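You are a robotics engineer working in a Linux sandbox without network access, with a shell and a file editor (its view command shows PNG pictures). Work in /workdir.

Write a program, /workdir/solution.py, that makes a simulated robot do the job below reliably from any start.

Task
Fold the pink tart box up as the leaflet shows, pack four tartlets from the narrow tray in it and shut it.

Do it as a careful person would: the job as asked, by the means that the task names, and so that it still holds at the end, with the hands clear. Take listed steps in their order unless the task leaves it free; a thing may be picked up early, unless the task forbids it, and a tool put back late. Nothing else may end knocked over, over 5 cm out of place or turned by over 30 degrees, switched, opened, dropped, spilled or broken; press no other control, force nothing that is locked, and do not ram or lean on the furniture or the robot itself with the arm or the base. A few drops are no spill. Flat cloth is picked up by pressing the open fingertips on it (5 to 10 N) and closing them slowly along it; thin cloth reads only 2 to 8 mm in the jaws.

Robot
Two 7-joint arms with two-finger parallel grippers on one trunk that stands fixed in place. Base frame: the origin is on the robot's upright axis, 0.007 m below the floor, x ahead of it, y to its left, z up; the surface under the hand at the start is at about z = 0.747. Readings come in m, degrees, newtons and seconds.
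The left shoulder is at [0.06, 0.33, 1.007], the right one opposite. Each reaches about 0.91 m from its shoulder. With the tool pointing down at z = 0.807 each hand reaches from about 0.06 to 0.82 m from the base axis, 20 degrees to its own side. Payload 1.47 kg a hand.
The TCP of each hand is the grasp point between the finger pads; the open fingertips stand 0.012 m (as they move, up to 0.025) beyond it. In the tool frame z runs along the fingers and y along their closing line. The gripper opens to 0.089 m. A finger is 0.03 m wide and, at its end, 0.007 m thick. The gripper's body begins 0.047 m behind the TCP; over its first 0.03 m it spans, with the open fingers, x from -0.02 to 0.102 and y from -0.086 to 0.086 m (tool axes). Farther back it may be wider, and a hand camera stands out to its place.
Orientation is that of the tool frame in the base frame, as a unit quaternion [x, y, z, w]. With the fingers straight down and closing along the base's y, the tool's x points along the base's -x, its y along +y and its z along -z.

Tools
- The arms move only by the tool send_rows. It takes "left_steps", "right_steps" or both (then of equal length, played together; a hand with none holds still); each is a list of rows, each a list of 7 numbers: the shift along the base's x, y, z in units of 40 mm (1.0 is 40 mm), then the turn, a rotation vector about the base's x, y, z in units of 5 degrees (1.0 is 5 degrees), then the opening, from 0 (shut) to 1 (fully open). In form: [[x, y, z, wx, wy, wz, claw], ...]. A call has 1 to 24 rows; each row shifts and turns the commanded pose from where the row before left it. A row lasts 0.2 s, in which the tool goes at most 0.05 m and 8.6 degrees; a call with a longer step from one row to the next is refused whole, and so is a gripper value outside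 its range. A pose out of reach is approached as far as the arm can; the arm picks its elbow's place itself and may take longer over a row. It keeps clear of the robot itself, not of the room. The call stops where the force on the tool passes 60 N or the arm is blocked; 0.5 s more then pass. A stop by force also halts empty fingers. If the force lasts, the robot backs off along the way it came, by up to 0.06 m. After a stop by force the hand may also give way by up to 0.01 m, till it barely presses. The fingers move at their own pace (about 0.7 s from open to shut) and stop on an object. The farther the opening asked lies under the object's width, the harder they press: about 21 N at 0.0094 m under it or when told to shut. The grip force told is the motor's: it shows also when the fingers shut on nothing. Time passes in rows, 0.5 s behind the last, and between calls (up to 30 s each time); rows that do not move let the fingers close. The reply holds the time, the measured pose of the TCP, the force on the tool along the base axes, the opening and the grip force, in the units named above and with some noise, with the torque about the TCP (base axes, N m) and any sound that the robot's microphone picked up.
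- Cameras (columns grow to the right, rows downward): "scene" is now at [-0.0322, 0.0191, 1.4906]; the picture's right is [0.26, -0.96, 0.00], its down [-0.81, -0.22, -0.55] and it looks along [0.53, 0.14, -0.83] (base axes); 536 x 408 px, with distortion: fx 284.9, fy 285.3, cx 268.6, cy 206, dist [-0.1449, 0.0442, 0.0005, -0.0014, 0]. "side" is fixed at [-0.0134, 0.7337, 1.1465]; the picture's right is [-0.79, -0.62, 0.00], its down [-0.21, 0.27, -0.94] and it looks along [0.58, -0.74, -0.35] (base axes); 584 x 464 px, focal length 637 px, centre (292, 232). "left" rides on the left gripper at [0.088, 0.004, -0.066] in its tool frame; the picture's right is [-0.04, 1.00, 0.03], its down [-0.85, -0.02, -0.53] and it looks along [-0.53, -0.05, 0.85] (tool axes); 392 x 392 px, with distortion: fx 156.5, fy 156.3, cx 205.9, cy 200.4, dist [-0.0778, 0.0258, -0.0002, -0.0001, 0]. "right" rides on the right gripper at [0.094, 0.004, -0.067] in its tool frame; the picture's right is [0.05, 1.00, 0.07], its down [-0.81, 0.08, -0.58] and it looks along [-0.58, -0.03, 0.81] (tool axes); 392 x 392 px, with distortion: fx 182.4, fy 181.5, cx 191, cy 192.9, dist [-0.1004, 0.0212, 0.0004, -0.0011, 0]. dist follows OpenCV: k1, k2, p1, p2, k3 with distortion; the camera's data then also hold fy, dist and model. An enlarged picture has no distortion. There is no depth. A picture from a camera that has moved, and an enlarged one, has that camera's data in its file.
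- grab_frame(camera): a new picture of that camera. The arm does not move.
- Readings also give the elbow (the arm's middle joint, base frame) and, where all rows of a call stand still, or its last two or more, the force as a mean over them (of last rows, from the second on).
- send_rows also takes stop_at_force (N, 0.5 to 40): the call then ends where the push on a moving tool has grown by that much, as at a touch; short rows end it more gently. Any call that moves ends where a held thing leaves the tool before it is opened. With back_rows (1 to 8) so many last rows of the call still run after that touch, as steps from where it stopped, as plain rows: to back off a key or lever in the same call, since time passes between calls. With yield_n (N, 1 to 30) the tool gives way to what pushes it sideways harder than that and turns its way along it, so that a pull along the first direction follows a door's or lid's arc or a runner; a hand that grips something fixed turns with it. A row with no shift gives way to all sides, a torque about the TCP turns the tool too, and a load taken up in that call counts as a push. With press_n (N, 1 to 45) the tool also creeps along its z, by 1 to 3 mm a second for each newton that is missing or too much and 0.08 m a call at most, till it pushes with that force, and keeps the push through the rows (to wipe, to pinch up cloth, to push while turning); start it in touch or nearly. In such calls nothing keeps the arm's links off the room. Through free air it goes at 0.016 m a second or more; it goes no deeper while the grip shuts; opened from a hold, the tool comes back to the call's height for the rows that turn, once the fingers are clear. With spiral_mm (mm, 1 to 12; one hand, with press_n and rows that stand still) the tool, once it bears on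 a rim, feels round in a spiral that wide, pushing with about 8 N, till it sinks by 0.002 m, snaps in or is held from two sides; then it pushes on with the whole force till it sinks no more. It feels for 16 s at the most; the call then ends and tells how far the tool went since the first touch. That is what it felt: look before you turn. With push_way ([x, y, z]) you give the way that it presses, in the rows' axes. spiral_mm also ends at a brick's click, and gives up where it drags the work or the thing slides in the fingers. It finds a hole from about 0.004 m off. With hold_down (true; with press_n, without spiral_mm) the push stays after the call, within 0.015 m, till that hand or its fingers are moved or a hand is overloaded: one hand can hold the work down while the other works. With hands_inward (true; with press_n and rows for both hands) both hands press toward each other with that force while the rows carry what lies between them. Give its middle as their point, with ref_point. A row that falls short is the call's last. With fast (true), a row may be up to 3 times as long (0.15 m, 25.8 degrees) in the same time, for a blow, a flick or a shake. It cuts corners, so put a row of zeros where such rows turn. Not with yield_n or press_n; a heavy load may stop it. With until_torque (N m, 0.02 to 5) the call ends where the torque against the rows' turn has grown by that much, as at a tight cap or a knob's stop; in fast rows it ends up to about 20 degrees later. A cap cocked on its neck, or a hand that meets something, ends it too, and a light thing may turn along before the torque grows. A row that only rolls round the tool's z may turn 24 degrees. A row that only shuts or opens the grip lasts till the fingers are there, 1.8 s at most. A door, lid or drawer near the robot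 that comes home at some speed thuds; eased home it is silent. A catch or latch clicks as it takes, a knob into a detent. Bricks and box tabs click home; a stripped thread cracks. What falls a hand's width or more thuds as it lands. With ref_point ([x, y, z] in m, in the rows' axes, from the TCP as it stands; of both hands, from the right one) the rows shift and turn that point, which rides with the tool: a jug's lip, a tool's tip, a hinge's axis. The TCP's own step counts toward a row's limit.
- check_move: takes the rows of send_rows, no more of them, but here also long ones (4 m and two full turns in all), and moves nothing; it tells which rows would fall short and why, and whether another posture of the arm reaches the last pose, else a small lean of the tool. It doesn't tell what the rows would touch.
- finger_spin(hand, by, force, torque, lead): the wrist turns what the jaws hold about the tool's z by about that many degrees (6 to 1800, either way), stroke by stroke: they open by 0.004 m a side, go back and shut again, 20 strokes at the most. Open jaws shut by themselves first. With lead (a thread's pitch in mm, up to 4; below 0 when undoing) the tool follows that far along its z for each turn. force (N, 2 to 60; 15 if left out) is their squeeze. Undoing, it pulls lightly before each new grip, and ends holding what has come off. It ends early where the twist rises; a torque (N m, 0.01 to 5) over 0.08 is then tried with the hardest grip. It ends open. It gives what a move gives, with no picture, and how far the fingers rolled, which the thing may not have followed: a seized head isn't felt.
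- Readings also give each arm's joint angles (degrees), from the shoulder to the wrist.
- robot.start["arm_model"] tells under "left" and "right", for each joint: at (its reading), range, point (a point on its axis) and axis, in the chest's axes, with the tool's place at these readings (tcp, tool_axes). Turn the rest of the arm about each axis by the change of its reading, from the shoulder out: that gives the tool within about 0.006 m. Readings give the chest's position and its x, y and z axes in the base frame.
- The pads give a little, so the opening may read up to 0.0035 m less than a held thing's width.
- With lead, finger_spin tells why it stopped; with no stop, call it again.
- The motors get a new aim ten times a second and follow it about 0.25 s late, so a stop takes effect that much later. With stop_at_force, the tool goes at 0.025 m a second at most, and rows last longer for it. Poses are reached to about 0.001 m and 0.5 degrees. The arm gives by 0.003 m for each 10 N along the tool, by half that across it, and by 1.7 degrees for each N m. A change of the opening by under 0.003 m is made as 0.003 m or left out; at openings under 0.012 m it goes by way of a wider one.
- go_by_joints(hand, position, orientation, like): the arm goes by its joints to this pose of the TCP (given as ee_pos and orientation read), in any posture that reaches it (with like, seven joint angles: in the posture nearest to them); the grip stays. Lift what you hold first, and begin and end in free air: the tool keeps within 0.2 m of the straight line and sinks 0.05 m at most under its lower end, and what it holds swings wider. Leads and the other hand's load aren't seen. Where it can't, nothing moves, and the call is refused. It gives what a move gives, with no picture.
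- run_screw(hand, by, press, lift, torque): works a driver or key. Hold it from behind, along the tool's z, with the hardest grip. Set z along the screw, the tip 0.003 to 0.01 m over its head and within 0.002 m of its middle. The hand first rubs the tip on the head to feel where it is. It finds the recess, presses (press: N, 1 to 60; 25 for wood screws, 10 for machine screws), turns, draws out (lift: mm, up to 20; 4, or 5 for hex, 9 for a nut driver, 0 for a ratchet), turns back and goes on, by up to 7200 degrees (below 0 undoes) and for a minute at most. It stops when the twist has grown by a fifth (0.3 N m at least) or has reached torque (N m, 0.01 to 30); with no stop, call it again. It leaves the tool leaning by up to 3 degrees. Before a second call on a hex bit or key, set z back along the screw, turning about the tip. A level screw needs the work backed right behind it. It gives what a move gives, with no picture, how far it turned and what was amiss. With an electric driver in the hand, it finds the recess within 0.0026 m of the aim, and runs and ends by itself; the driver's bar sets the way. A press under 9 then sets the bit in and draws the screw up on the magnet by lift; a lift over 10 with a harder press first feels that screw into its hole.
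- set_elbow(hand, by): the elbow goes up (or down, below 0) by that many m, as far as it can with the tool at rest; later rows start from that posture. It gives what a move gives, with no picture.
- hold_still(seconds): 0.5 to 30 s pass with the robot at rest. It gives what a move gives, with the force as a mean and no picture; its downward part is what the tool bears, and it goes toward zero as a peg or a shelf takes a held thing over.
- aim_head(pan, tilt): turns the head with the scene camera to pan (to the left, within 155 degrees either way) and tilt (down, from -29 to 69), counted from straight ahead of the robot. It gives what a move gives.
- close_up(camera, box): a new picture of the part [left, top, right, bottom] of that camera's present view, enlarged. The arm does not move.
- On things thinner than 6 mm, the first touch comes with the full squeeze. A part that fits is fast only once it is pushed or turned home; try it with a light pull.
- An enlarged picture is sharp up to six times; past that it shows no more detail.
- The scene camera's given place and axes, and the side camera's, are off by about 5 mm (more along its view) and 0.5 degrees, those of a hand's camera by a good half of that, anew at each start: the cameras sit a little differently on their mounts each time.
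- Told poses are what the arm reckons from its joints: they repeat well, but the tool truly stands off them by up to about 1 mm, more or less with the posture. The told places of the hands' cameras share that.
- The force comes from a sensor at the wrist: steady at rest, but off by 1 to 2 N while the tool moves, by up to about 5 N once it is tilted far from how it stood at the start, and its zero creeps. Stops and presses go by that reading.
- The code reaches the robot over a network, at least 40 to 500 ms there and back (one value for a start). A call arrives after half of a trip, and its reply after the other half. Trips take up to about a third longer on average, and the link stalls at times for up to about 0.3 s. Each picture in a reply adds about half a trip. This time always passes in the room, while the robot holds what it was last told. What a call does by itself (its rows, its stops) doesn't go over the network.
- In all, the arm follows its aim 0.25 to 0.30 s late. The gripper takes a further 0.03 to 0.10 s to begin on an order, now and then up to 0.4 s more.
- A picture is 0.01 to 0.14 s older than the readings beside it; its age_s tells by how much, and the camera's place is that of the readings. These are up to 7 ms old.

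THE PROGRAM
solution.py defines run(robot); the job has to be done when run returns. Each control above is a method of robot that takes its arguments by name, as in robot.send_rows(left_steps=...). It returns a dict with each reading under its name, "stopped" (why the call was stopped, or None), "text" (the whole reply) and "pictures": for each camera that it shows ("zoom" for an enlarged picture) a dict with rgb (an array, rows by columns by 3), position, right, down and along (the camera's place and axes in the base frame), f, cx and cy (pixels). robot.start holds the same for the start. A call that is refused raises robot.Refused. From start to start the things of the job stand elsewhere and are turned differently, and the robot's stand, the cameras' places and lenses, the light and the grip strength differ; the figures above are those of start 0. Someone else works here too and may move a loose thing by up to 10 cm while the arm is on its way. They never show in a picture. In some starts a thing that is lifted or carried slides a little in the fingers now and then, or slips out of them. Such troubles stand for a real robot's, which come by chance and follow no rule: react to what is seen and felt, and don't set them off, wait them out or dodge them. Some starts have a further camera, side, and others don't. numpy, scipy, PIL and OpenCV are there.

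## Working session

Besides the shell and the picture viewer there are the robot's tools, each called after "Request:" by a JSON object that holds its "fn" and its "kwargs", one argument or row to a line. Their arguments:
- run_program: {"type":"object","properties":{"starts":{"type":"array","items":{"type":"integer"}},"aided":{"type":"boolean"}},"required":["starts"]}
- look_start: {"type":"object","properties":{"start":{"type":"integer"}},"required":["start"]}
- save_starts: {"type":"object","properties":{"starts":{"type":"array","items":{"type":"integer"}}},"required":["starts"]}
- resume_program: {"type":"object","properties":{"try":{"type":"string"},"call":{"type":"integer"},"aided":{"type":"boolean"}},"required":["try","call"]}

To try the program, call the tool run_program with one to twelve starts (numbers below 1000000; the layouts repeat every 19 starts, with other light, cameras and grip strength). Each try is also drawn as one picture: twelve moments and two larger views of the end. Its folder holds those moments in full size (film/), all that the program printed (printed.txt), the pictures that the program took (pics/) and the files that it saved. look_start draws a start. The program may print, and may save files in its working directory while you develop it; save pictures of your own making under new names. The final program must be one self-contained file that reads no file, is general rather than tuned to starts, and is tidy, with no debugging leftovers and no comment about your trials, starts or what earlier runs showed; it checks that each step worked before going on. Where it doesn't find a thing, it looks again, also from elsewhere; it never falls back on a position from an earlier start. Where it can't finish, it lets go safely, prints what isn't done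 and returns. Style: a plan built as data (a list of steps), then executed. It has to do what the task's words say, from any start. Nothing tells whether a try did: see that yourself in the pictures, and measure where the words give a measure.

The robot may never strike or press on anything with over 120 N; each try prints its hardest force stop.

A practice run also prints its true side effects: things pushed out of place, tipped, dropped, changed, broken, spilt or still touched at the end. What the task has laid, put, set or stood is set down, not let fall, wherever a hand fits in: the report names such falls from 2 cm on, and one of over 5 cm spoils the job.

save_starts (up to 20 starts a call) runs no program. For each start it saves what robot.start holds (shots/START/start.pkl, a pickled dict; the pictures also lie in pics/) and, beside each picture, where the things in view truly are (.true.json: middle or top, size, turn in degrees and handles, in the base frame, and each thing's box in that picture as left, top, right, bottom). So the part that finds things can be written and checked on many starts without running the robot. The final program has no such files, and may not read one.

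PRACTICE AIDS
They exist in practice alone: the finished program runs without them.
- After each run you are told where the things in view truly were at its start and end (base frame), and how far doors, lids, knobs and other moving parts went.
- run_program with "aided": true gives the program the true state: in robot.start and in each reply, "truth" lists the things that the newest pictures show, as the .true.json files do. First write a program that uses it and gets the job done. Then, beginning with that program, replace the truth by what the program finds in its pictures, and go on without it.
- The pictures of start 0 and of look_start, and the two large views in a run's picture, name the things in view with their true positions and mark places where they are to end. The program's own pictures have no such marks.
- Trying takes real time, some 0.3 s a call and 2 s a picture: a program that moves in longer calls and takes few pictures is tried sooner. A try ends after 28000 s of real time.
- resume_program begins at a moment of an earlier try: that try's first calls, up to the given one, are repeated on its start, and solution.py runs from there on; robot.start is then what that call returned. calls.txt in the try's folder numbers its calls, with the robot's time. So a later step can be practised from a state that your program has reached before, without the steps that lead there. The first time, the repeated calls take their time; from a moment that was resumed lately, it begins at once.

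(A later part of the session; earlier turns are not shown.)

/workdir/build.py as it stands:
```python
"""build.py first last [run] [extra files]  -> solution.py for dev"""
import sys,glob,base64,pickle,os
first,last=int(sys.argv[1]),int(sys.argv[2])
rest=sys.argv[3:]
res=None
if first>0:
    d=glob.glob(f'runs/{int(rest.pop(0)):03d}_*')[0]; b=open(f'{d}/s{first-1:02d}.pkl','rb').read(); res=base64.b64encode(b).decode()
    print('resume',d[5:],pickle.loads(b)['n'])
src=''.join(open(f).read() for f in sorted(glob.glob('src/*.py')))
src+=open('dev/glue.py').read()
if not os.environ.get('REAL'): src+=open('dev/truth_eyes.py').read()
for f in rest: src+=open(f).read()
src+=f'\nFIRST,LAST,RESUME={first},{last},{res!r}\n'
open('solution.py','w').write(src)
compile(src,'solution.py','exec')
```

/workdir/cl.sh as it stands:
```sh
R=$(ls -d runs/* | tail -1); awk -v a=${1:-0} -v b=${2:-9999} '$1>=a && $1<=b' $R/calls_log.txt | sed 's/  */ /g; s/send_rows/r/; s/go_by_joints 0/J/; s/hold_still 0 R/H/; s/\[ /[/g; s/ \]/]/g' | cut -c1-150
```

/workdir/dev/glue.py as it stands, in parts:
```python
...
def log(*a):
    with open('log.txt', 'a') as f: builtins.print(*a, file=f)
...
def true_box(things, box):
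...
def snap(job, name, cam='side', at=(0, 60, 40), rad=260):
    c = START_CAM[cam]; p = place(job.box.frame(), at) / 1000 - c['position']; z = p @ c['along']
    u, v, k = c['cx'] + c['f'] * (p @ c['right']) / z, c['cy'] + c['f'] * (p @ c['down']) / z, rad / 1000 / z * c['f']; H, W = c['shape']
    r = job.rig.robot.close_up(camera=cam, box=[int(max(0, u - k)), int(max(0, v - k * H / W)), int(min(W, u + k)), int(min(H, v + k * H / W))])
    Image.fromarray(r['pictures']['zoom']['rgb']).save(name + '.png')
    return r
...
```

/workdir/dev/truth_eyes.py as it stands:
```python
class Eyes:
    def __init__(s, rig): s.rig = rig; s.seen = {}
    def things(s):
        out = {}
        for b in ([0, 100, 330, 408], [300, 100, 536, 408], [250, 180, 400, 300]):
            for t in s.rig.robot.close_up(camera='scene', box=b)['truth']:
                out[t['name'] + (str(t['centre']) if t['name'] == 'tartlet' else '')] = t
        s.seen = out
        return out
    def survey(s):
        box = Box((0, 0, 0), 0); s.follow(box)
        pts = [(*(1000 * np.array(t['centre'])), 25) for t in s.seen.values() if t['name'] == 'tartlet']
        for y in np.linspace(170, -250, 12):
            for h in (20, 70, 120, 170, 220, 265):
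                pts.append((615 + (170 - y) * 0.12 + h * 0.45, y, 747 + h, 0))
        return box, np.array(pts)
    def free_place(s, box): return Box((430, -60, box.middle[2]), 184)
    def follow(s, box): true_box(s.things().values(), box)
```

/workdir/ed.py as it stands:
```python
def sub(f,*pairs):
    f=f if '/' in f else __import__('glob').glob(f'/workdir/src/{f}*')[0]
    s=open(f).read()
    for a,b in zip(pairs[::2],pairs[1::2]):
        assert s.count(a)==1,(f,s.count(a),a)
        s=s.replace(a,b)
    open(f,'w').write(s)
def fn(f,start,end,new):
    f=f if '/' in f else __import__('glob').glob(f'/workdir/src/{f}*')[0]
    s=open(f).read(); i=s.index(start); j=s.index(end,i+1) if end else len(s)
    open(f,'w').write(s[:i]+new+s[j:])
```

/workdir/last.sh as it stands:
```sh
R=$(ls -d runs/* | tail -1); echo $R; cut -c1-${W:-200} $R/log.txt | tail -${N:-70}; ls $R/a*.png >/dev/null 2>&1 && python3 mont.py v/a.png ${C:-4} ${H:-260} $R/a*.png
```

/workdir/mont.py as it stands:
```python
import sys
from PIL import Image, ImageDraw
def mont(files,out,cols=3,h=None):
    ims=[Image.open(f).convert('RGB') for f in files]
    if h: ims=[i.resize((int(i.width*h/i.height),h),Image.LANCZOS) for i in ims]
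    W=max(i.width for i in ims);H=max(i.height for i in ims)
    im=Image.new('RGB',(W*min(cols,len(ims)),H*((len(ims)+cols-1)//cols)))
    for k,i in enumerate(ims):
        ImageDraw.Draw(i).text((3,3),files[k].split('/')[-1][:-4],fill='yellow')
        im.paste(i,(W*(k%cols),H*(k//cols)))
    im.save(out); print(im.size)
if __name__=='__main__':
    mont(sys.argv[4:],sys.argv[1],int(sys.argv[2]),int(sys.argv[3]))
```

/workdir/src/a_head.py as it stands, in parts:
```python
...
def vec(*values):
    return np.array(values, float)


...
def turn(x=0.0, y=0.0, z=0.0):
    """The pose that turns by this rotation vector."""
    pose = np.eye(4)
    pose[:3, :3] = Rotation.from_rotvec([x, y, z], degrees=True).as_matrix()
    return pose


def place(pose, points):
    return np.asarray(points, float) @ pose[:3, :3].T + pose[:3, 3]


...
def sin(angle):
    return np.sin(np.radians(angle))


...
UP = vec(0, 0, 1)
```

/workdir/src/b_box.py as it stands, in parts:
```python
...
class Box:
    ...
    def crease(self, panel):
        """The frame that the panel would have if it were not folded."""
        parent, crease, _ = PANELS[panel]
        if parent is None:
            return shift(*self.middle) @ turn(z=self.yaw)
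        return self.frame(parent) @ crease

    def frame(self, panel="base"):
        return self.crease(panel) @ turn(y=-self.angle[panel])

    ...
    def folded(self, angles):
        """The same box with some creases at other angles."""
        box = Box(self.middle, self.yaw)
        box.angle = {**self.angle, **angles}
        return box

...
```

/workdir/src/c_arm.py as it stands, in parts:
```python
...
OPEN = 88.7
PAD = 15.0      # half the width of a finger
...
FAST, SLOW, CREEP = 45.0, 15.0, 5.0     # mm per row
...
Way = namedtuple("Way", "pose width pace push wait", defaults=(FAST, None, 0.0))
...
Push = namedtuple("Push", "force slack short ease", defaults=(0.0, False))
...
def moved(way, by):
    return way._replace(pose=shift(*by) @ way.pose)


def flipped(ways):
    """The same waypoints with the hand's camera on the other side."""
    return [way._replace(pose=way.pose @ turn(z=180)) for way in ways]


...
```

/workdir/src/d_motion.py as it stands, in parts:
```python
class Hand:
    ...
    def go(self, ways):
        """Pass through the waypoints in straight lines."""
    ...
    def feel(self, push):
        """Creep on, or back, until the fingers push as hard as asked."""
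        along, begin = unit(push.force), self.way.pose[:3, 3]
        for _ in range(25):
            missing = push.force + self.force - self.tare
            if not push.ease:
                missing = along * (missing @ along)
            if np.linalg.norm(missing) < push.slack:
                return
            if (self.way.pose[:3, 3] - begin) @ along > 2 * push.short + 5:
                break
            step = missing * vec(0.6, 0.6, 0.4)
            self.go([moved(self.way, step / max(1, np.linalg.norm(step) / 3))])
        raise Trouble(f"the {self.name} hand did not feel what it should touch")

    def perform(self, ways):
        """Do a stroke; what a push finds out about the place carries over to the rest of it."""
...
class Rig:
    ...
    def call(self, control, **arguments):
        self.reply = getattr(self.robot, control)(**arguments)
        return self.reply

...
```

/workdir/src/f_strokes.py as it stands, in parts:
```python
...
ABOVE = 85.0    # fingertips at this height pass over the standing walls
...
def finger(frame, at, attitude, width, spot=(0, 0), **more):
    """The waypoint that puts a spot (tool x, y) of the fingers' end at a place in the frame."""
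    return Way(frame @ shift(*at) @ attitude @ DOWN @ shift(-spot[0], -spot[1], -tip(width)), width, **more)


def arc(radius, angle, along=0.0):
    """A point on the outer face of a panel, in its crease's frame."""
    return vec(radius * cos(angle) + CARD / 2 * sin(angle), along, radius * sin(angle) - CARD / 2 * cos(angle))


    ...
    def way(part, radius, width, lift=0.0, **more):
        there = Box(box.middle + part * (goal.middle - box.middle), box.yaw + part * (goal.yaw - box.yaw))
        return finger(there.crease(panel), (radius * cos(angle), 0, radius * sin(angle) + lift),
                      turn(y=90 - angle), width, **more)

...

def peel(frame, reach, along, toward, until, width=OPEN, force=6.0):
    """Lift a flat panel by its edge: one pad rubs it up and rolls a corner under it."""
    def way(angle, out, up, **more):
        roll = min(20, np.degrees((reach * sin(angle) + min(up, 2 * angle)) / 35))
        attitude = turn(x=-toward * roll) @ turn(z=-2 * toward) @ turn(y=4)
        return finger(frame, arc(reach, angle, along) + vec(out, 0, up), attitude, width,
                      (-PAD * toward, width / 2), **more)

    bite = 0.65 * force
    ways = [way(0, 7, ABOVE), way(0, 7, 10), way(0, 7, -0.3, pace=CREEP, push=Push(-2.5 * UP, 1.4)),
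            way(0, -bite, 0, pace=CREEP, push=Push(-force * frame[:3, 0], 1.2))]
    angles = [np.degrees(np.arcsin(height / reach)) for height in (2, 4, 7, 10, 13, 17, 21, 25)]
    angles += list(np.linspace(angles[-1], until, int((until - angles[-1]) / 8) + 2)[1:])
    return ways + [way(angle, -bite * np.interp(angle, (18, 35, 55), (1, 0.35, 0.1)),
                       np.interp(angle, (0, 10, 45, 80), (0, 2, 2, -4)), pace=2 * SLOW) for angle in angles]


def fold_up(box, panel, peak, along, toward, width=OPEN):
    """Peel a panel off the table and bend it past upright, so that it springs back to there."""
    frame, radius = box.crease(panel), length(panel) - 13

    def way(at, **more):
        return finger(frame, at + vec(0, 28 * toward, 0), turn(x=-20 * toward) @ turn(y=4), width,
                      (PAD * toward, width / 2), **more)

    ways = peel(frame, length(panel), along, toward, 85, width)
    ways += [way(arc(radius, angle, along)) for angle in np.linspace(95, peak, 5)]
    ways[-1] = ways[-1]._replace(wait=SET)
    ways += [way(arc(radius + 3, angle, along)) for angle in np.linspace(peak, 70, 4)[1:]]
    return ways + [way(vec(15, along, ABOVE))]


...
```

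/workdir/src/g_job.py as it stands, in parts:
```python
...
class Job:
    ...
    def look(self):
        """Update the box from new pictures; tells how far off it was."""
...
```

Request:
{"fn": "run_program", "kwargs": {
  "starts": [0],
  "aided": true
}}

```text
start 0: the program ran to its end; ended at 81 s after 73 calls; force stops 0; side effects: party box is still touched; party box left side is still touched; picture: runs/017_start0/film.png
truly, at the start (base frame, m): pink tart box middle [0.437, -0.048, 0.748], turned -161.0 degrees; tartlet middle [0.451, 0.305, 0.762], turned 161.0 degrees; pink tart box inside top [0.437, -0.049, 0.749], turned -161.0 degrees; tartlet middle [0.525, 0.272, 0.762], turned -20.0 degrees; tartlet middle [0.379, 0.278, 0.762], turned 145.0 degrees; tartlet middle [0.593, 0.288, 0.762], turned 19.0 degrees; pump barrel middle [0.347, 0.425, 0.771], turned -139.0 degrees; pink tart box left side middle [0.544, -0.011, 0.748], turned to -0.0 degrees (shut 90.0, open 0.0); pink tart box front wall middle [0.399, 0.062, 0.748], turned to -0.0 degrees (shut 90.0, open 0.0); seal ring middle [0.29, 0.365, 0.751], turned -45.0 degrees; pink tart box left front ear middle [0.506, 0.099, 0.748], turned to -0.0 degrees (shut 90.0, open 0.0); plunger spring middle [0.455, 0.381, 0.759], turned -77.0 degrees; pink tart box wall top middle [0.389, 0.09, 0.748], turned to -0.0 degrees (shut 90.0, open 0.0); narrow tray middle [0.492, 0.284, 0.751], turned -95.0 degrees; pink tart box inner wall middle [0.38, 0.118, 0.748], turned to -0.0 degrees (shut 90.0, open 0.0); pink tart box right side middle [0.33, -0.085, 0.748], turned to -0.0 degrees (shut 90.0, open 0.0)
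truly, at the end (base frame, m): pink tart box middle [0.43, -0.061, 0.748], turned -176.0 degrees; tartlet middle [0.451, 0.305, 0.762], turned 161.0 degrees; pink tart box inside top [0.43, -0.062, 0.749], turned -176.0 degrees; tartlet middle [0.525, 0.272, 0.762], turned -20.0 degrees; tartlet middle [0.379, 0.278, 0.762], turned 145.0 degrees; tartlet middle [0.593, 0.288, 0.762], turned 19.0 degrees; pink tart box left side middle [0.543, -0.053, 0.748], turned to -0.0 degrees (shut 90.0, open 0.0); pink tart box front wall middle [0.422, 0.056, 0.748], turned to 0.1 degrees (shut 90.0, open 0.0); pink tart box left back ear middle [0.551, -0.168, 0.748], turned to 0.0 degrees (shut 90.0, open 0.0); pink tart box wall top middle [0.42, 0.085, 0.748], turned to 0.0 degrees (shut 90.0, open 0.0); pink tart box right side middle [0.34, -0.067, 0.774], turned to 80.0 degrees (shut 90.0, open 0.0); pink tart box right front ear middle [0.331, 0.049, 0.774], turned to -0.9 degrees (shut 90.0, open 0.0); pink tart box back wall middle [0.439, -0.177, 0.748], turned to 0.2 degrees (shut 90.0, open 0.0); pink tart box inner wall middle [0.418, 0.114, 0.748], turned to 0.0 degrees (shut 90.0, open 0.0); pink tart box left front ear middle [0.534, 0.064, 0.748], turned to 0.1 degrees (shut 90.0, open 0.0); pink tart box right back ear middle [0.348, -0.183, 0.774], turned to -0.9 degrees (shut 90.0, open 0.0)
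truly, parts that move: pink tart box left side turns from 90 (shut) to 0 (open) degrees: -0 at the start, -0 to -0 on the way, -0 at the end; pink tart box front wall turns from 90 (shut) to 0 (open) degrees: -0 at the start, -0 to 0.1 on the way, 0.1 at the end; pink tart box left front ear turns from 90 (shut) to 0 (open) degrees: -0 at the start, -0 to 0.1 on the way, 0.1 at the end; pink tart box wall top turns from 90 (shut) to 0 (open) degrees: -0 at the start, -0 to -0 on the way, 0 at the end; pink tart box inner wall turns from 90 (shut) to 0 (open) degrees: -0 at the start, -0 to -0 on the way, 0 at the end; pink tart box right side turns from 90 (shut) to 0 (open) degrees: -0 at the start, -0 to 139.6 on the way, 80 at the end; pink tart box right front ear turns from 90 (shut) to 0 (open) degrees: -0 at the start, -4.1 to -0 on the way, -0.9 at the end; pink tart box back wall turns from 90 (shut) to 0 (open) degrees: -0 at the start, -0.3 to 0.2 on the way, 0.2 at the end
```

```bash
cd /workdir && bash last.sh
```

```text
runs/017_start0
== 0 survey t=0 real=5 call=10 [436.9 -48.2 748. ] 199.0 
pairs 24 8 [(7.2, (20,), True, None, False), (7.3, (20,), True, None, False)]
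joints [ 40.   5.  -0. 137.  27.  23. 126.] [ 32. -12.   4. 153.  -1.  36. 110.] gap 50.0 room 33.0 39.0
== 1 near side t=41 real=49 call=36 [437.7 -48.  747.8] 199.3 ns=80 nfe=-1 nbe=-1
  STOP stopped in row 5 (left hand): the held thing left the tool; the commanded pose is now the measured one
== 2 room t=60 real=69 call=54 [430.  -60.4 747.8] 184.0 ns=80 nfe=-1 nbe=-1
pairs 24 8 [(4.4, (30,), True, None, True), (4.6, (30,), True, None, True)]
joints [ 34.   5.   4. 137.  53.  27.  87.] [ 25.  22.   1. 108.   1.  54. 109.] gap 66.0 room 8.0 39.0
Traceback (most recent call last):
  File "solution.py", line 825, in run
    act(job, *args); job.look()
    ~~~^^^^^^^^^^^^
  File "solution.py", line 711, in side
    self.together(self.rig.right, [lambda: fold_up(self.box, panel, 141, 25 * out, out)],
    ~~~~~~~~~~~~~^^^^^^^^^^^^^^^^^^^^^^^^^^^^^^^^^^^^^^^^^^^^^^^^^^^^^^^^^^^^^^^^^^^^^^^^
  File "solution.py", line 698, in together
    return hand.perform(ways_of(option.make, option.flip))
           ~~~~~~~~~~~~^^^^^^^^^^^^^^^^^^^^^^^^^^^^^^^^^^^
  File "solution.py", line 370, in perform
    self.feel(way.push)
    ~~~~~~~~~^^^^^^^^^^
  File "solution.py", line 360, in feel
    raise Trouble(f"the {self.name} hand did not feel what it should touch")
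<run_path>.Trouble: the right hand did not feel what it should touch

(1308, 260)
```

```bash
cd /workdir && bash cl.sh 55
```

```text
55 J L 4.4 [418. -4.1 858.] [0.4 0.1 0.4] 63.9 [325.4 -67.7 856.1] [0.4 -0.4 0.] 39.9
56 r 2 R 1.2 [418.2 -4.2 858.1] [0.3 0.2 0.2] 63.9 [325.3 -68. 916.6] [0.5 -0.5 0.] 39.9
57 J R 1.9 [418.3 -4.1 858.2] [0.2 0.4 0.4] 63.9 [537.3 -94.6 906.7] [0.3 -0.3 -0.2] 39.9
58 r 2 R 1.1 [418.1 -4.1 858.2] [0.3 0.4 0.] 63.9 [537.2 -94.1 847.4] [0.4 -0.1 0.2] 88.7
62 r 7 L 2.8 [418.9 -4.2 772.1] [-4.2 4.3 21.1] 68.0 [536.4 -94.3 847.2] [0.2 -0.1 -0.2] 88.7
63 r 1 L 0.8 [418.6 -4.1 772.3] [-2.7 1.8 20.3] 67.7 [536.4 -94.3 847.2] [0.2 0. -0.3] 88.7
64 r 1 L 1.0 [417.8 -4.2 772.1] [-1.6 0.8 21.9] 68.0 [536.4 -94.3 847.2] [0.2 -0.1 -0.2] 88.7
68 r 6 R 3.4 [417.8 -4.3 772.1] [-1.9 0.9 21.6] 68.0 [537.2 -94.4 762.6] [1.3 -0.4 2.6] 88.7
69 r 3 R 1.3 [417.8 -4.3 772.1] [-1.2 0.3 21.7] 68.0 [527.4 -95.6 764.2] [3.1 -0.5 3.3] 88.7
70 r 1 R 0.9 [417.7 -4.3 772.1] [-1.6 0.7 21.8] 68.0 [526.3 -95.3 763.8] [3.5 -0.7 3.8] 88.7
71 r 1 R 0.9 [417.7 -4.3 772.1] [-1.9 0.8 21.8] 68.0 [524.3 -95.2 763.8] [3.1 -0.5 4.2] 88.7
72 r 1 R 1.0 [417.7 -4.3 772.1] [-1.7 0.5 21.8] 68.0 [522.6 -95.1 763.9] [3.2 -0.3 4.] 88.7
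```

```bash
cd /workdir && python3 - <<'EOF'
from ed import *
sub('f_','''    ways = [way(0, 7, ABOVE), way(0, 7, 10), way(0, 7, -0.3, pace=CREEP, push=Push(-2.5 * UP, 1.4)),
            way(0, -bite, 0, pace=CREEP, push=Push(-force * frame[:3, 0], 1.2))]''','''    ways = [way(0, 5, ABOVE), way(0, 5, 10), way(0, 5, -1.4, pace=CREEP, push=Push(-4.5 * UP, 1.3)),
            way(0, -bite, -1.4, pace=CREEP / 3, push=Push(-force * frame[:3, 0], 1.0))]''')
EOF
python3 build.py 3 9 17
```

```text
resume 017_start0 54
```

Request:
{"fn": "resume_program", "kwargs": {
  "try": "017_start0",
  "call": 54,
  "aided": true
}}

```text
start 0: the program ran to its end; ended at 83 s after 21 calls; force stops 0; side effects: party box is still touched; party box left side is still touched; picture: runs/018_start0/film.png
truly, at the start (base frame, m): pink tart box middle [0.437, -0.048, 0.748], turned -161.0 degrees; tartlet middle [0.451, 0.305, 0.762], turned 161.0 degrees; pink tart box inside top [0.437, -0.049, 0.749], turned -161.0 degrees; tartlet middle [0.525, 0.272, 0.762], turned -20.0 degrees; tartlet middle [0.379, 0.278, 0.762], turned 145.0 degrees; tartlet middle [0.593, 0.288, 0.762], turned 19.0 degrees; pump barrel middle [0.347, 0.425, 0.771], turned -139.0 degrees; pink tart box left side middle [0.544, -0.011, 0.748], turned to -0.0 degrees (shut 90.0, open 0.0); pink tart box front wall middle [0.399, 0.062, 0.748], turned to -0.0 degrees (shut 90.0, open 0.0); seal ring middle [0.29, 0.365, 0.751], turned -45.0 degrees; pink tart box left front ear middle [0.506, 0.099, 0.748], turned to -0.0 degrees (shut 90.0, open 0.0); plunger spring middle [0.455, 0.381, 0.759], turned -77.0 degrees; pink tart box wall top middle [0.389, 0.09, 0.748], turned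 to -0.0 degrees (shut 90.0, open 0.0); narrow tray middle [0.492, 0.284, 0.751], turned -95.0 degrees; pink tart box inner wall middle [0.38, 0.118, 0.748], turned to -0.0 degrees (shut 90.0, open 0.0); pink tart box right side middle [0.33, -0.085, 0.748], turned to -0.0 degrees (shut 90.0, open 0.0)
truly, at the end (base frame, m): pink tart box middle [0.43, -0.06, 0.748], turned -176.0 degrees; tartlet middle [0.451, 0.305, 0.762], turned 161.0 degrees; pink tart box inside top [0.43, -0.061, 0.749], turned -176.0 degrees; tartlet middle [0.525, 0.272, 0.762], turned -20.0 degrees; tartlet middle [0.379, 0.278, 0.762], turned 145.0 degrees; tartlet middle [0.593, 0.288, 0.762], turned 19.0 degrees; pink tart box left side middle [0.543, -0.052, 0.748], turned to -0.0 degrees (shut 90.0, open 0.0); pink tart box front wall middle [0.422, 0.056, 0.748], turned to 0.1 degrees (shut 90.0, open 0.0); pink tart box left back ear middle [0.551, -0.168, 0.748], turned to 0.0 degrees (shut 90.0, open 0.0); pink tart box wall top middle [0.42, 0.085, 0.748], turned to 0.0 degrees (shut 90.0, open 0.0); pink tart box right side middle [0.34, -0.067, 0.774], turned to 80.0 degrees (shut 90.0, open 0.0); pink tart box right front ear middle [0.331, 0.049, 0.774], turned to -0.9 degrees (shut 90.0, open 0.0); pink tart box back wall middle [0.438, -0.177, 0.748], turned to 0.3 degrees (shut 90.0, open 0.0); pink tart box inner wall middle [0.418, 0.114, 0.748], turned to 0.0 degrees (shut 90.0, open 0.0); pink tart box left front ear middle [0.534, 0.064, 0.748], turned to 0.0 degrees (shut 90.0, open 0.0); pink tart box right back ear middle [0.347, -0.182, 0.774], turned to -0.9 degrees (shut 90.0, open 0.0)
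truly, parts that move: pink tart box left side turns from 90 (shut) to 0 (open) degrees: -0 at the start, -0 to -0 on the way, -0 at the end; pink tart box front wall turns from 90 (shut) to 0 (open) degrees: -0 at the start, -0 to 0.1 on the way, 0.1 at the end; pink tart box left front ear turns from 90 (shut) to 0 (open) degrees: -0 at the start, -0 to -0 on the way, 0 at the end; pink tart box wall top turns from 90 (shut) to 0 (open) degrees: -0 at the start, -0 to -0 on the way, 0 at the end; pink tart box inner wall turns from 90 (shut) to 0 (open) degrees: -0 at the start, -0 to -0 on the way, 0 at the end; pink tart box right side turns from 90 (shut) to 0 (open) degrees: -0 at the start, -0 to 139.6 on the way, 80 at the end; pink tart box right front ear turns from 90 (shut) to 0 (open) degrees: -0 at the start, -4.1 to -0 on the way, -0.9 at the end; pink tart box back wall turns from 90 (shut) to 0 (open) degrees: -0 at the start, -0.3 to 0.3 on the way, 0.3 at the end
```

```bash
cd /workdir && bash last.sh; head -2 runs/018*/calls.txt; tail -2 runs/018*/calls.txt
```

```text
runs/018_start0
pairs 24 8 [(4.4, (30,), True, None, True), (4.6, (30,), True, None, True)]
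joints [ 34.   5.   4. 137.  53.  27.  87.] [ 25.  22.   1. 108.   1.  54. 109.] gap 62.0 room 8.0 39.0
Traceback (most recent call last):
  File "solution.py", line 825, in run
    act(job, *args); job.look()
    ~~~^^^^^^^^^^^^
  File "solution.py", line 711, in side
    self.together(self.rig.right, [lambda: fold_up(self.box, panel, 141, 25 * out, out)],
    ~~~~~~~~~~~~~^^^^^^^^^^^^^^^^^^^^^^^^^^^^^^^^^^^^^^^^^^^^^^^^^^^^^^^^^^^^^^^^^^^^^^^^
  File "solution.py", line 698, in together
    return hand.perform(ways_of(option.make, option.flip))
           ~~~~~~~~~~~~^^^^^^^^^^^^^^^^^^^^^^^^^^^^^^^^^^^
  File "solution.py", line 370, in perform
    self.feel(way.push)
    ~~~~~~~~~^^^^^^^^^^
  File "solution.py", line 360, in feel
    raise Trouble(f"the {self.name} hand did not feel what it should touch")
<run_path>.Trouble: the right hand did not feel what it should touch

(327, 260)
1 0.1 s close_up
2 0.3 s close_up
74 82.4 s send_rows
75 82.6 s close_up
```

```bash
cd /workdir && bash cl.sh 66; cat > dev/x.py <<'EOF'
def extra(job):
    h=job.rig.right; job.look()
    fr=job.box.crease("far side")
    def rep(t):
        A=place(np.linalg.inv(fr)@h.pose,(0,-OPEN/2,12)); log(t,'mid',A,'F',fr[:3,:3].T@h.force)
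    def w(x,z,tilt,yaw=2,**k): return flipped([finger(fr,(x,-35,z),turn(z=yaw)@turn(y=tilt),OPEN,(0,OPEN/2),**k)])[0]
    h.way=Way(h.pose,OPEN)
    for tilt,yaw in ((4,2),(2.5,2),(4,0),(1.5,2)):
        log('tilt',tilt,yaw)
        h.go([moved(h.way,8*UP),w(58,8,tilt,yaw),w(58,8,tilt,yaw),w(58,-2,tilt,yaw,pace=4)]); rep('down')
        for x in (55,53,51.5,50,48.5,47):
            h.go([w(x,-2,tilt,yaw)]); rep(x)
            if x==53 and tilt==4 and yaw==2: snap(job,'a0','side',(-140,35,5),35)
EOF
python3 build.py 3 2 17 dev/x.py
```

```text
68 r 6 R 2.6 [417.6 -4.8 772.1] [-1.3 -0.6 21.5] 68.0 [535.4 -93.9 762.6] [0.1 -0.5 2.8] 89.2
69 r 1 R 0.9 [417.6 -4.8 772.1] [-1.2 -0.4 21.4] 68.0 [535.4 -93.9 762.6] [0.1 -0.6 2.7] 89.2
70 r 1 R 0.9 [417.6 -4.8 772.1] [-1.4 -0.6 21.6] 68.0 [535.4 -93.9 762.5] [0.3 -0.5 3.1] 89.2
71 r 6 R 1.9 [417.5 -4.8 772.1] [-1.5 -0.3 21.5] 68.0 [529. -93.8 762.7] [2.8 -0.6 3.7] 88.7
72 r 1 R 0.9 [417.5 -4.8 772.1] [-1.5 -0.5 21.6] 68.0 [527.6 -94. 763.8] [3.8 -0.7 4.6] 88.7
73 r 1 R 0.9 [417.5 -4.8 772.1] [-0.9 -0.5 21.] 68.0 [525.5 -94.1 764.2] [3.9 0.1 4.6] 88.7
74 r 1 R 0.9 [417.5 -4.8 772.1] [-1.4 -0.6 21.] 68.0 [523.9 -94.3 763.9] [3.4 0.2 4.4] 88.7
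resume 017_start0 54
```

Request:
{"fn": "resume_program", "kwargs": {
  "try": "018_start0",
  "call": 70,
  "aided": true
}}

```text
start 0: the program ran to its end; ended at 110 s after 33 calls; force stops 0; side effects: party box is still touched; party box left side is still touched; picture: runs/019_start0/film.png
truly, at the start (base frame, m): pink tart box middle [0.437, -0.048, 0.748], turned -161.0 degrees; tartlet middle [0.451, 0.305, 0.762], turned 161.0 degrees; pink tart box inside top [0.437, -0.049, 0.749], turned -161.0 degrees; tartlet middle [0.525, 0.272, 0.762], turned -20.0 degrees; tartlet middle [0.379, 0.278, 0.762], turned 145.0 degrees; tartlet middle [0.593, 0.288, 0.762], turned 19.0 degrees; pump barrel middle [0.347, 0.425, 0.771], turned -139.0 degrees; pink tart box left side middle [0.544, -0.011, 0.748], turned to -0.0 degrees (shut 90.0, open 0.0); pink tart box front wall middle [0.399, 0.062, 0.748], turned to -0.0 degrees (shut 90.0, open 0.0); seal ring middle [0.29, 0.365, 0.751], turned -45.0 degrees; pink tart box left front ear middle [0.506, 0.099, 0.748], turned to -0.0 degrees (shut 90.0, open 0.0); plunger spring middle [0.455, 0.381, 0.759], turned -77.0 degrees; pink tart box wall top middle [0.389, 0.09, 0.748], turned to -0.0 degrees (shut 90.0, open 0.0); narrow tray middle [0.492, 0.284, 0.751], turned -95.0 degrees; pink tart box inner wall middle [0.38, 0.118, 0.748], turned to -0.0 degrees (shut 90.0, open 0.0); pink tart box right side middle [0.33, -0.085, 0.748], turned to -0.0 degrees (shut 90.0, open 0.0)
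truly, at the end (base frame, m): pink tart box middle [0.43, -0.06, 0.748], turned -176.0 degrees; tartlet middle [0.451, 0.305, 0.762], turned 161.0 degrees; pink tart box inside top [0.43, -0.061, 0.749], turned -176.0 degrees; tartlet middle [0.525, 0.272, 0.762], turned -20.0 degrees; tartlet middle [0.379, 0.278, 0.762], turned 145.0 degrees; tartlet middle [0.593, 0.288, 0.762], turned 19.0 degrees; pink tart box left side middle [0.543, -0.052, 0.748], turned to -0.0 degrees (shut 90.0, open 0.0); pink tart box front wall middle [0.422, 0.056, 0.748], turned to 0.1 degrees (shut 90.0, open 0.0); pink tart box left back ear middle [0.551, -0.168, 0.748], turned to 0.0 degrees (shut 90.0, open 0.0); pink tart box wall top middle [0.42, 0.086, 0.748], turned to 0.0 degrees (shut 90.0, open 0.0); pink tart box right side middle [0.34, -0.067, 0.774], turned to 80.0 degrees (shut 90.0, open 0.0); pink tart box right front ear middle [0.331, 0.05, 0.774], turned to -0.9 degrees (shut 90.0, open 0.0); pink tart box inner wall middle [0.418, 0.114, 0.748], turned to 0.0 degrees (shut 90.0, open 0.0); pink tart box back wall middle [0.438, -0.177, 0.748], turned to 0.2 degrees (shut 90.0, open 0.0); pink tart box left front ear middle [0.534, 0.064, 0.748], turned to 0.0 degrees (shut 90.0, open 0.0); pink tart box right back ear middle [0.347, -0.182, 0.774], turned to -0.9 degrees (shut 90.0, open 0.0)
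truly, parts that move: pink tart box left side turns from 90 (shut) to 0 (open) degrees: -0 at the start, -0 to -0 on the way, -0 at the end; pink tart box front wall turns from 90 (shut) to 0 (open) degrees: -0 at the start, -0 to 0.1 on the way, 0.1 at the end; pink tart box left front ear turns from 90 (shut) to 0 (open) degrees: -0 at the start, -0 to -0 on the way, 0 at the end; pink tart box wall top turns from 90 (shut) to 0 (open) degrees: -0 at the start, -0 to -0 on the way, 0 at the end; pink tart box inner wall turns from 90 (shut) to 0 (open) degrees: -0 at the start, -0 to -0 on the way, 0 at the end; pink tart box right side turns from 90 (shut) to 0 (open) degrees: -0 at the start, -0 to 80 on the way, 80 at the end; pink tart box right back ear turns from 90 (shut) to 0 (open) degrees: -0.9 at the start, -0.9 to -0.9 on the way, -0.9 at the end; pink tart box right front ear turns from 90 (shut) to 0 (open) degrees: -0.9 at the start, -0.9 to -0.9 on the way, -0.9 at the end
```

```bash
cd /workdir && H=450 bash last.sh
```

```text
runs/019_start0
tilt 4 2
down mid [ 59.3 -34.1  -1.1] F [ 0.9 -0.9  4.1]
55 mid [ 56.8 -34.3  -0.2] F [ 1.7 -0.5  5.1]
53 mid [ 55.7 -34.3  -0.1] F [ 2.9 -1.1  5.1]
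51.5 mid [ 54.2 -34.5  -0.1] F [3.6 0.1 3.6]
50 mid [ 53.5 -34.4   0.4] F [ 3.9 -0.7  4.5]
48.5 mid [ 52.8 -34.4   1.3] F [4.1 0.  4.9]
47 mid [ 51.6 -34.3   1.3] F [ 4.5 -0.6  5. ]
tilt 2.5 2
down mid [ 58.6 -34.9  -0.8] F [ 0.7 -0.4  3.7]
55 mid [ 57.3 -35.   -0.2] F [ 1.8 -0.6  4.4]
53 mid [ 55.5 -35.2  -0.2] F [ 2.8 -0.6  4.5]
51.5 mid [ 54.7 -34.8  -0.2] F [ 2.7 -0.5  4.5]
50 mid [ 53.6 -34.9  -0.1] F [ 3.6 -0.3  4.3]
48.5 mid [ 53.  -35.    0.9] F [ 4.3 -0.4  5.1]
47 mid [ 51.8 -34.8   1.1] F [ 4.7 -0.4  5.5]
tilt 4 0
down mid [ 58.8 -34.3  -1. ] F [ 0.6 -0.8  4.2]
55 mid [ 57.1 -34.   -0.1] F [1.9 0.1 4.8]
53 mid [ 55.4 -34.3  -0.3] F [ 2.8 -0.6  4.9]
51.5 mid [ 53.9 -34.5   0. ] F [ 3.  -0.6  4.7]
50 mid [ 53.3 -34.5  -0.1] F [ 3.1 -0.8  4.6]
48.5 mid [ 52.5 -34.5   0.9] F [ 4.  -0.9  5.1]
47 mid [ 51.5 -34.4   1.3] F [ 4.6 -0.4  5.2]
tilt 1.5 2
down mid [ 58.9 -34.4  -1. ] F [ 0.1 -0.7  4.4]
55 mid [ 57.3 -34.5  -0.4] F [ 1.5 -1.   3.8]
53 mid [ 54.3 -34.6  -0.2] F [ 2.1 -0.7  3.2]
51.5 mid [ 53.9 -34.5  -0.3] F [ 3.1 -0.9  3.9]
50 mid [ 52.9 -34.1   0.9] F [ 3.1 -0.8  5. ]
48.5 mid [ 52.7 -34.2   1. ] F [ 4.4 -0.7  5.2]
47 mid [ 51.4 -34.3   1.1] F [ 4.5 -0.9  5.2]
(566, 450)
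```

View /workdir/v/a.png

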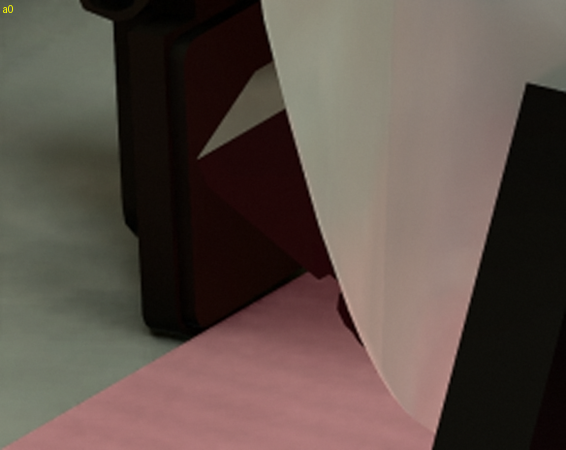

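```bash
cd /workdir && cat > dev/x.py <<'EOF'
def extra(job):
    h=job.rig.right; job.look()
    fr=job.box.crease("far side")
    def rep():
        T=np.linalg.inv(fr)@h.pose; A=place(T,(0,-OPEN/2,12)); F=fr[:3,:3].T@(h.force-h.tare)
        return f'{A[0]:.1f},{A[2]:.1f},t{-np.degrees(T[0,2]):.1f}|{F[0]:.1f},{F[2]:.1f}'
    def w(x,z,tilt,yaw=2,roll=0,**k): return flipped([finger(fr,(x,-20,z),turn(x=roll)@turn(z=yaw)@turn(y=tilt),OPEN,(15,OPEN/2),**k)])[0]
    h.way=Way(h.pose,OPEN)
    for k,(z,dz,tilt,yaw,roll,xs) in enumerate(((-0.9,0,4,2,0,np.arange(55,47,-1)),(-5,0,4,2,0,np.arange(52,39,-1.5)),(-1,0.5,4,2,0,np.arange(55,43,-1.5)),(-2,0,4,20,0,np.arange(55,45,-1.5)),(-2,0,4,-10,10,np.arange(55,45,-1.5)))):
        log('z',z,dz,'tilt',tilt,yaw,roll)
        if roll: z+=30*sin(roll); xs=xs+30*sin(10)
        h.go([moved(h.way,12*UP),w(xs[0]+5,12,tilt,yaw,roll),w(xs[0]+5,12,tilt,yaw,roll)]); h.tare=h.force
        h.go([w(xs[0]+5,z,tilt,yaw,roll,pace=4)]); o=[rep()]
        for x in xs:
            h.go([w(x,z-dz*(xs[0]-x),tilt,yaw,roll)]); o.append(rep())
        log('  '.join(o))
EOF
python3 build.py 3 2 17 dev/x.py
```

```text
resume 017_start0 54
```

Request:
{"fn": "resume_program", "kwargs": {
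  "try": "018_start0",
  "call": 70,
  "aided": true
}}

```text
start 0: the program ran to its end; ended at 130 s after 53 calls; force stops 0; side effects: party box is still touched; party box left side is still touched; picture: runs/020_start0/film.png
truly, at the start (base frame, m): pink tart box middle [0.437, -0.048, 0.748], turned -161.0 degrees; tartlet middle [0.451, 0.305, 0.762], turned 161.0 degrees; pink tart box inside top [0.437, -0.049, 0.749], turned -161.0 degrees; tartlet middle [0.525, 0.272, 0.762], turned -20.0 degrees; tartlet middle [0.379, 0.278, 0.762], turned 145.0 degrees; tartlet middle [0.593, 0.288, 0.762], turned 19.0 degrees; pump barrel middle [0.347, 0.425, 0.771], turned -139.0 degrees; pink tart box left side middle [0.544, -0.011, 0.748], turned to -0.0 degrees (shut 90.0, open 0.0); pink tart box front wall middle [0.399, 0.062, 0.748], turned to -0.0 degrees (shut 90.0, open 0.0); seal ring middle [0.29, 0.365, 0.751], turned -45.0 degrees; pink tart box left front ear middle [0.506, 0.099, 0.748], turned to -0.0 degrees (shut 90.0, open 0.0); plunger spring middle [0.455, 0.381, 0.759], turned -77.0 degrees; pink tart box wall top middle [0.389, 0.09, 0.748], turned to -0.0 degrees (shut 90.0, open 0.0); narrow tray middle [0.492, 0.284, 0.751], turned -95.0 degrees; pink tart box inner wall middle [0.38, 0.118, 0.748], turned to -0.0 degrees (shut 90.0, open 0.0); pink tart box right side middle [0.33, -0.085, 0.748], turned to -0.0 degrees (shut 90.0, open 0.0)
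truly, at the end (base frame, m): pink tart box middle [0.429, -0.06, 0.748], turned -176.0 degrees; tartlet middle [0.451, 0.305, 0.762], turned 161.0 degrees; pink tart box inside top [0.429, -0.061, 0.749], turned -176.0 degrees; tartlet middle [0.525, 0.272, 0.762], turned -20.0 degrees; tartlet middle [0.379, 0.278, 0.762], turned 145.0 degrees; tartlet middle [0.593, 0.288, 0.762], turned 19.0 degrees; pink tart box left side middle [0.542, -0.053, 0.748], turned to 0.1 degrees (shut 90.0, open 0.0); pink tart box front wall middle [0.422, 0.056, 0.748], turned to 0.1 degrees (shut 90.0, open 0.0); pink tart box left back ear middle [0.549, -0.169, 0.748], turned to 0.0 degrees (shut 90.0, open 0.0); pink tart box wall top middle [0.42, 0.086, 0.748], turned to 0.0 degrees (shut 90.0, open 0.0); pink tart box right side middle [0.339, -0.066, 0.774], turned to 80.0 degrees (shut 90.0, open 0.0); pink tart box right front ear middle [0.331, 0.05, 0.774], turned to -0.9 degrees (shut 90.0, open 0.0); pink tart box inner wall middle [0.418, 0.114, 0.748], turned to 0.0 degrees (shut 90.0, open 0.0); pink tart box back wall middle [0.436, -0.177, 0.748], turned to 0.1 degrees (shut 90.0, open 0.0); pink tart box left front ear middle [0.534, 0.063, 0.748], turned to 0.0 degrees (shut 90.0, open 0.0); pink tart box right back ear middle [0.345, -0.182, 0.774], turned to -0.9 degrees (shut 90.0, open 0.0)
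truly, parts that move: pink tart box left side turns from 90 (shut) to 0 (open) degrees: -0 at the start, -0 to 0.1 on the way, 0.1 at the end; pink tart box front wall turns from 90 (shut) to 0 (open) degrees: -0 at the start, -0 to 0.1 on the way, 0.1 at the end; pink tart box left front ear turns from 90 (shut) to 0 (open) degrees: -0 at the start, -0 to -0 on the way, 0 at the end; pink tart box wall top turns from 90 (shut) to 0 (open) degrees: -0 at the start, -0 to -0 on the way, 0 at the end; pink tart box inner wall turns from 90 (shut) to 0 (open) degrees: -0 at the start, -0 to -0 on the way, 0 at the end; pink tart box right side turns from 90 (shut) to 0 (open) degrees: -0 at the start, -0 to 80 on the way, 80 at the end; pink tart box left back ear turns from 90 (shut) to 0 (open) degrees: 0 at the start, 0 to 0 on the way, 0 at the end; pink tart box right front ear turns from 90 (shut) to 0 (open) degrees: -0.9 at the start, -0.9 to -0.9 on the way, -0.9 at the end
```

```bash
cd /workdir && W=300 bash last.sh
```

```text
runs/020_start0
z -0.9 0 tilt 4 2 0
60.9,-0.6,t4.1|0.1,3.3  58.0,0.1,t3.8|2.1,3.7  56.6,-0.1,t3.9|2.0,3.7  55.1,-0.1,t3.9|2.1,3.5  54.5,-0.3,t3.9|2.1,3.7  53.5,0.4,t3.8|2.9,3.5  53.5,0.6,t3.8|2.5,4.1  53.2,0.7,t3.7|3.3,4.5  52.5,1.1,t3.6|3.7,4.5
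z -5 0 tilt 4 2 0
59.8,-2.1,t3.7|1.7,5.6  56.8,-0.4,t3.2|2.3,7.9  55.9,-0.0,t3.2|4.0,6.6  54.4,-0.2,t3.2|4.1,6.4  53.4,-0.0,t3.2|5.0,6.2  53.1,0.4,t3.0|5.8,7.3  51.6,1.3,t2.9|6.4,8.0  50.2,1.3,t2.8|6.7,8.3  49.5,1.3,t2.8|6.2,8.3  47.2,1.4,t2.8|6.2,8.3
z -1 0.5 tilt 4 2 0
60.7,-0.7,t4.1|0.3,3.3  57.0,-0.1,t3.9|1.9,2.9  56.5,-0.3,t3.8|1.4,5.4  55.2,-0.1,t3.6|2.8,5.0  54.3,-0.3,t3.5|3.5,5.5  54.0,-0.3,t3.2|3.0,7.0  53.2,0.4,t3.2|5.2,6.9  53.0,0.6,t2.9|5.3,8.7  52.2,1.0,t2.8|7.1,8.4
z -2 0 tilt 4 20 0
65.2,-1.0,t3.5|0.2,4.2  62.7,-0.1,t3.3|2.6,4.3  61.0,-0.1,t3.2|3.1,4.7  60.0,0.1,t3.2|2.9,4.7  58.2,-0.1,t3.2|3.7,4.8  57.6,0.9,t3.1|3.7,5.9  56.6,1.4,t2.9|4.5,5.2  55.5,1.5,t2.9|4.2,5.5
z -2 0 tilt 4 -10 10
63.5,1.4,t4.0|0.3,4.5  60.2,2.5,t3.8|2.8,5.0  58.4,2.5,t3.8|2.6,4.9  57.2,2.6,t3.7|2.6,4.9  55.9,2.4,t3.7|4.1,4.0  55.6,2.5,t3.6|5.7,3.4  55.4,2.3,t3.6|8.1,2.5  54.2,2.6,t3.5|10.0,1.7
```

```bash
cd /workdir && python3 - <<'EOF'
from ed import *
fn('f_','def peel(','def fold_up','''def peel(frame, reach, along, toward, until, width=OPEN, force=6.0, heel=12, yaw=3, tilt=3):
    """Lift a flat panel by its edge.

    One corner of a pad goes down to the table and rubs the edge up,
    while the pad rolls its other corner under the edge.
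    """
    def way(angle, out, up, roll=-heel, **more):
        attitude = turn(x=-toward * roll) @ turn(z=-toward * np.interp(roll, (6, 16), (yaw, 0))) @ turn(y=tilt * OPEN / width)
        return finger(frame, arc(reach, angle, along) + vec(out, 0, up), attitude, width,
                      (-PAD * toward, width / 2), **more)

    bite = 0.65 * force
    ways = [way(0, 5, ABOVE), way(0, 5, 10), way(0, 5, -1.2, pace=CREEP, push=Push(-3.5 * UP, 1.3)),
            way(0, -bite, -1.2, pace=CREEP / 2, push=Push(-force * frame[:3, 0], 1.0)),
            way(0, -bite, 0.5, 0)]
    angles = [np.degrees(np.arcsin(height / reach)) for height in (3.5, 7, 11, 15, 20, 25)]
    angles += list(np.linspace(angles[-1], until, int((until - angles[-1]) / 8) + 2)[1:])
    return ways + [way(angle, -bite * np.interp(angle, (18, 35, 55), (1, 0.35, 0.1)),
                       np.interp(angle, (0, 10, 45, 80), (0, 2, 2, -4)), min(20, 1.9 * reach * sin(angle)),
                       pace=2 * SLOW) for angle in angles]


''')
sub('d_','vec(0.6, 0.6, 0.4)','vec(0.75, 0.75, 0.5)')
EOF
cat > dev/x.py <<'EOF'
def extra(job):
    h=job.rig.right
    h.way=Way(h.pose,OPEN)
    for heel,yaw,tilt,force in ((12,3,3,6),(6,3,3,6),(20,3,3,6),(12,3,3,4),(12,6,3,6),(12,3,3,9),(0,3,2.5,6)):
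        job.look()
        fr=job.box.crease("far side")
        ways=flipped(peel(fr,54,-25,-1,80,OPEN,force,heel,yaw,tilt))
        def rep():
            T=np.linalg.inv(fr)@h.pose; A=place(T,(-15,-OPEN/2,12)); F=fr[:3,:3].T@(h.force-h.tare)
            return f"{A[0]:.1f},{A[2]:.1f}|{F[0]:.1f},{F[2]:.1f} h={54*sin(true_box(job.rig.reply['truth'],job.box.folded({})).angle['far side']):.1f}"
        h.go([moved(h.way,12*UP),ways[1],ways[1]]); o=[]
        snap(job,'b','side',(-140,35,5),35)
        try:
            h.perform(ways[1:4]); o.append(rep())
            h.go(ways[4:7]); o.append(rep())
            job.rig.call('hold_still',seconds=2); o.append(rep())
        except Trouble: o.append('climbed '+rep())
        log(heel,yaw,tilt,force,'  '.join(o))
        h.go([moved(h.way,10*fr[:3,0])]*2)
EOF
python3 build.py 3 2 17 dev/x.py
```

```text
resume 017_start0 54
```

Request:
{"fn": "resume_program", "kwargs": {
  "try": "018_start0",
  "call": 70,
  "aided": true
}}

```text
start 0: the program ran to its end; ended at 161 s after 77 calls; force stops 0; side effects: party box is still touched; party box left side is still touched; picture: runs/021_start0/film.png
truly, at the start (base frame, m): pink tart box middle [0.437, -0.048, 0.748], turned -161.0 degrees; tartlet middle [0.451, 0.305, 0.762], turned 161.0 degrees; pink tart box inside top [0.437, -0.049, 0.749], turned -161.0 degrees; tartlet middle [0.525, 0.272, 0.762], turned -20.0 degrees; tartlet middle [0.379, 0.278, 0.762], turned 145.0 degrees; tartlet middle [0.593, 0.288, 0.762], turned 19.0 degrees; pump barrel middle [0.347, 0.425, 0.771], turned -139.0 degrees; pink tart box left side middle [0.544, -0.011, 0.748], turned to -0.0 degrees (shut 90.0, open 0.0); pink tart box front wall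 middle [0.399, 0.062, 0.748], turned to -0.0 degrees (shut 90.0, open 0.0); seal ring middle [0.29, 0.365, 0.751], turned -45.0 degrees; pink tart box left front ear middle [0.506, 0.099, 0.748], turned to -0.0 degrees (shut 90.0, open 0.0); plunger spring middle [0.455, 0.381, 0.759], turned -77.0 degrees; pink tart box wall top middle [0.389, 0.09, 0.748], turned to -0.0 degrees (shut 90.0, open 0.0); narrow tray middle [0.492, 0.284, 0.751], turned -95.0 degrees; pink tart box inner wall middle [0.38, 0.118, 0.748], turned to -0.0 degrees (shut 90.0, open 0.0); pink tart box right side middle [0.33, -0.085, 0.748], turned to -0.0 degrees (shut 90.0, open 0.0)
truly, at the end (base frame, m): pink tart box middle [0.429, -0.061, 0.748], turned -177.0 degrees; tartlet middle [0.451, 0.305, 0.762], turned 161.0 degrees; pink tart box inside top [0.429, -0.062, 0.749], turned -177.0 degrees; tartlet middle [0.525, 0.272, 0.762], turned -20.0 degrees; tartlet middle [0.379, 0.278, 0.762], turned 145.0 degrees; tartlet middle [0.593, 0.288, 0.762], turned 19.0 degrees; pink tart box left side middle [0.542, -0.055, 0.748], turned to -0.0 degrees (shut 90.0, open 0.0); pink tart box front wall middle [0.422, 0.056, 0.748], turned to 0.0 degrees (shut 90.0, open 0.0); pink tart box left back ear middle [0.548, -0.171, 0.748], turned to 0.0 degrees (shut 90.0, open 0.0); pink tart box wall top middle [0.421, 0.085, 0.748], turned to 0.0 degrees (shut 90.0, open 0.0); pink tart box right side middle [0.338, -0.066, 0.774], turned to 80.0 degrees (shut 90.0, open 0.0); pink tart box right front ear middle [0.331, 0.05, 0.774], turned to -0.9 degrees (shut 90.0, open 0.0); pink tart box inner wall middle [0.419, 0.114, 0.748], turned to 0.0 degrees (shut 90.0, open 0.0); pink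 tart box back wall middle [0.435, -0.178, 0.748], turned to 0.0 degrees (shut 90.0, open 0.0); pink tart box left front ear middle [0.535, 0.062, 0.748], turned to 0.0 degrees (shut 90.0, open 0.0); pink tart box right back ear middle [0.344, -0.182, 0.774], turned to -0.9 degrees (shut 90.0, open 0.0)
truly, parts that move: pink tart box left side turns from 90 (shut) to 0 (open) degrees: -0 at the start, -0 to 0.7 on the way, -0 at the end; pink tart box front wall turns from 90 (shut) to 0 (open) degrees: -0 at the start, -0 to 0.1 on the way, 0 at the end; pink tart box left front ear turns from 90 (shut) to 0 (open) degrees: -0 at the start, -0 to -0 on the way, 0 at the end; pink tart box wall top turns from 90 (shut) to 0 (open) degrees: -0 at the start, -0 to -0 on the way, 0 at the end; pink tart box inner wall turns from 90 (shut) to 0 (open) degrees: -0 at the start, -0 to -0 on the way, 0 at the end; pink tart box right side turns from 90 (shut) to 0 (open) degrees: -0 at the start, -0 to 80 on the way, 80 at the end; pink tart box left back ear turns from 90 (shut) to 0 (open) degrees: 0 at the start, 0 to 0 on the way, 0 at the end; pink tart box right front ear turns from 90 (shut) to 0 (open) degrees: -0.9 at the start, -0.9 to -0.9 on the way, -0.9 at the end
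```

```bash
cd /workdir && W=300 bash last.sh
```

```text
runs/021_start0
12 3 3 6 53.5,-0.0|6.0,3.6 h=0.0  52.0,6.9|4.7,0.1 h=0.4  51.9,6.8|4.2,0.4 h=0.4
6 3 3 6 53.6,-0.3|6.4,2.7 h=0.1  52.5,7.5|5.7,-0.2 h=0.1  52.3,7.4|5.1,0.2 h=0.1
20 3 3 6 53.5,-0.3|6.6,2.9 h=0.0  52.2,7.5|4.6,-0.3 h=0.1  52.0,7.5|4.5,-0.2 h=0.2
12 3 3 4 53.6,-0.2|3.3,3.3 h=-0.0  52.4,7.4|4.0,0.4 h=0.1  52.6,7.4|3.9,0.2 h=0.2
12 6 3 6 53.6,-0.2|5.2,2.3 h=0.0  52.3,7.4|5.6,0.1 h=0.7  52.3,7.2|5.3,0.1 h=0.6
12 3 3 9 53.4,-0.4|8.9,0.3 h=0.0  49.5,8.3|2.2,3.0 h=-0.0  49.2,8.0|2.2,2.7 h=-0.0
0 3 2.5 6 climbed 49.2,1.4|3.9,5.6 h=-0.0
```

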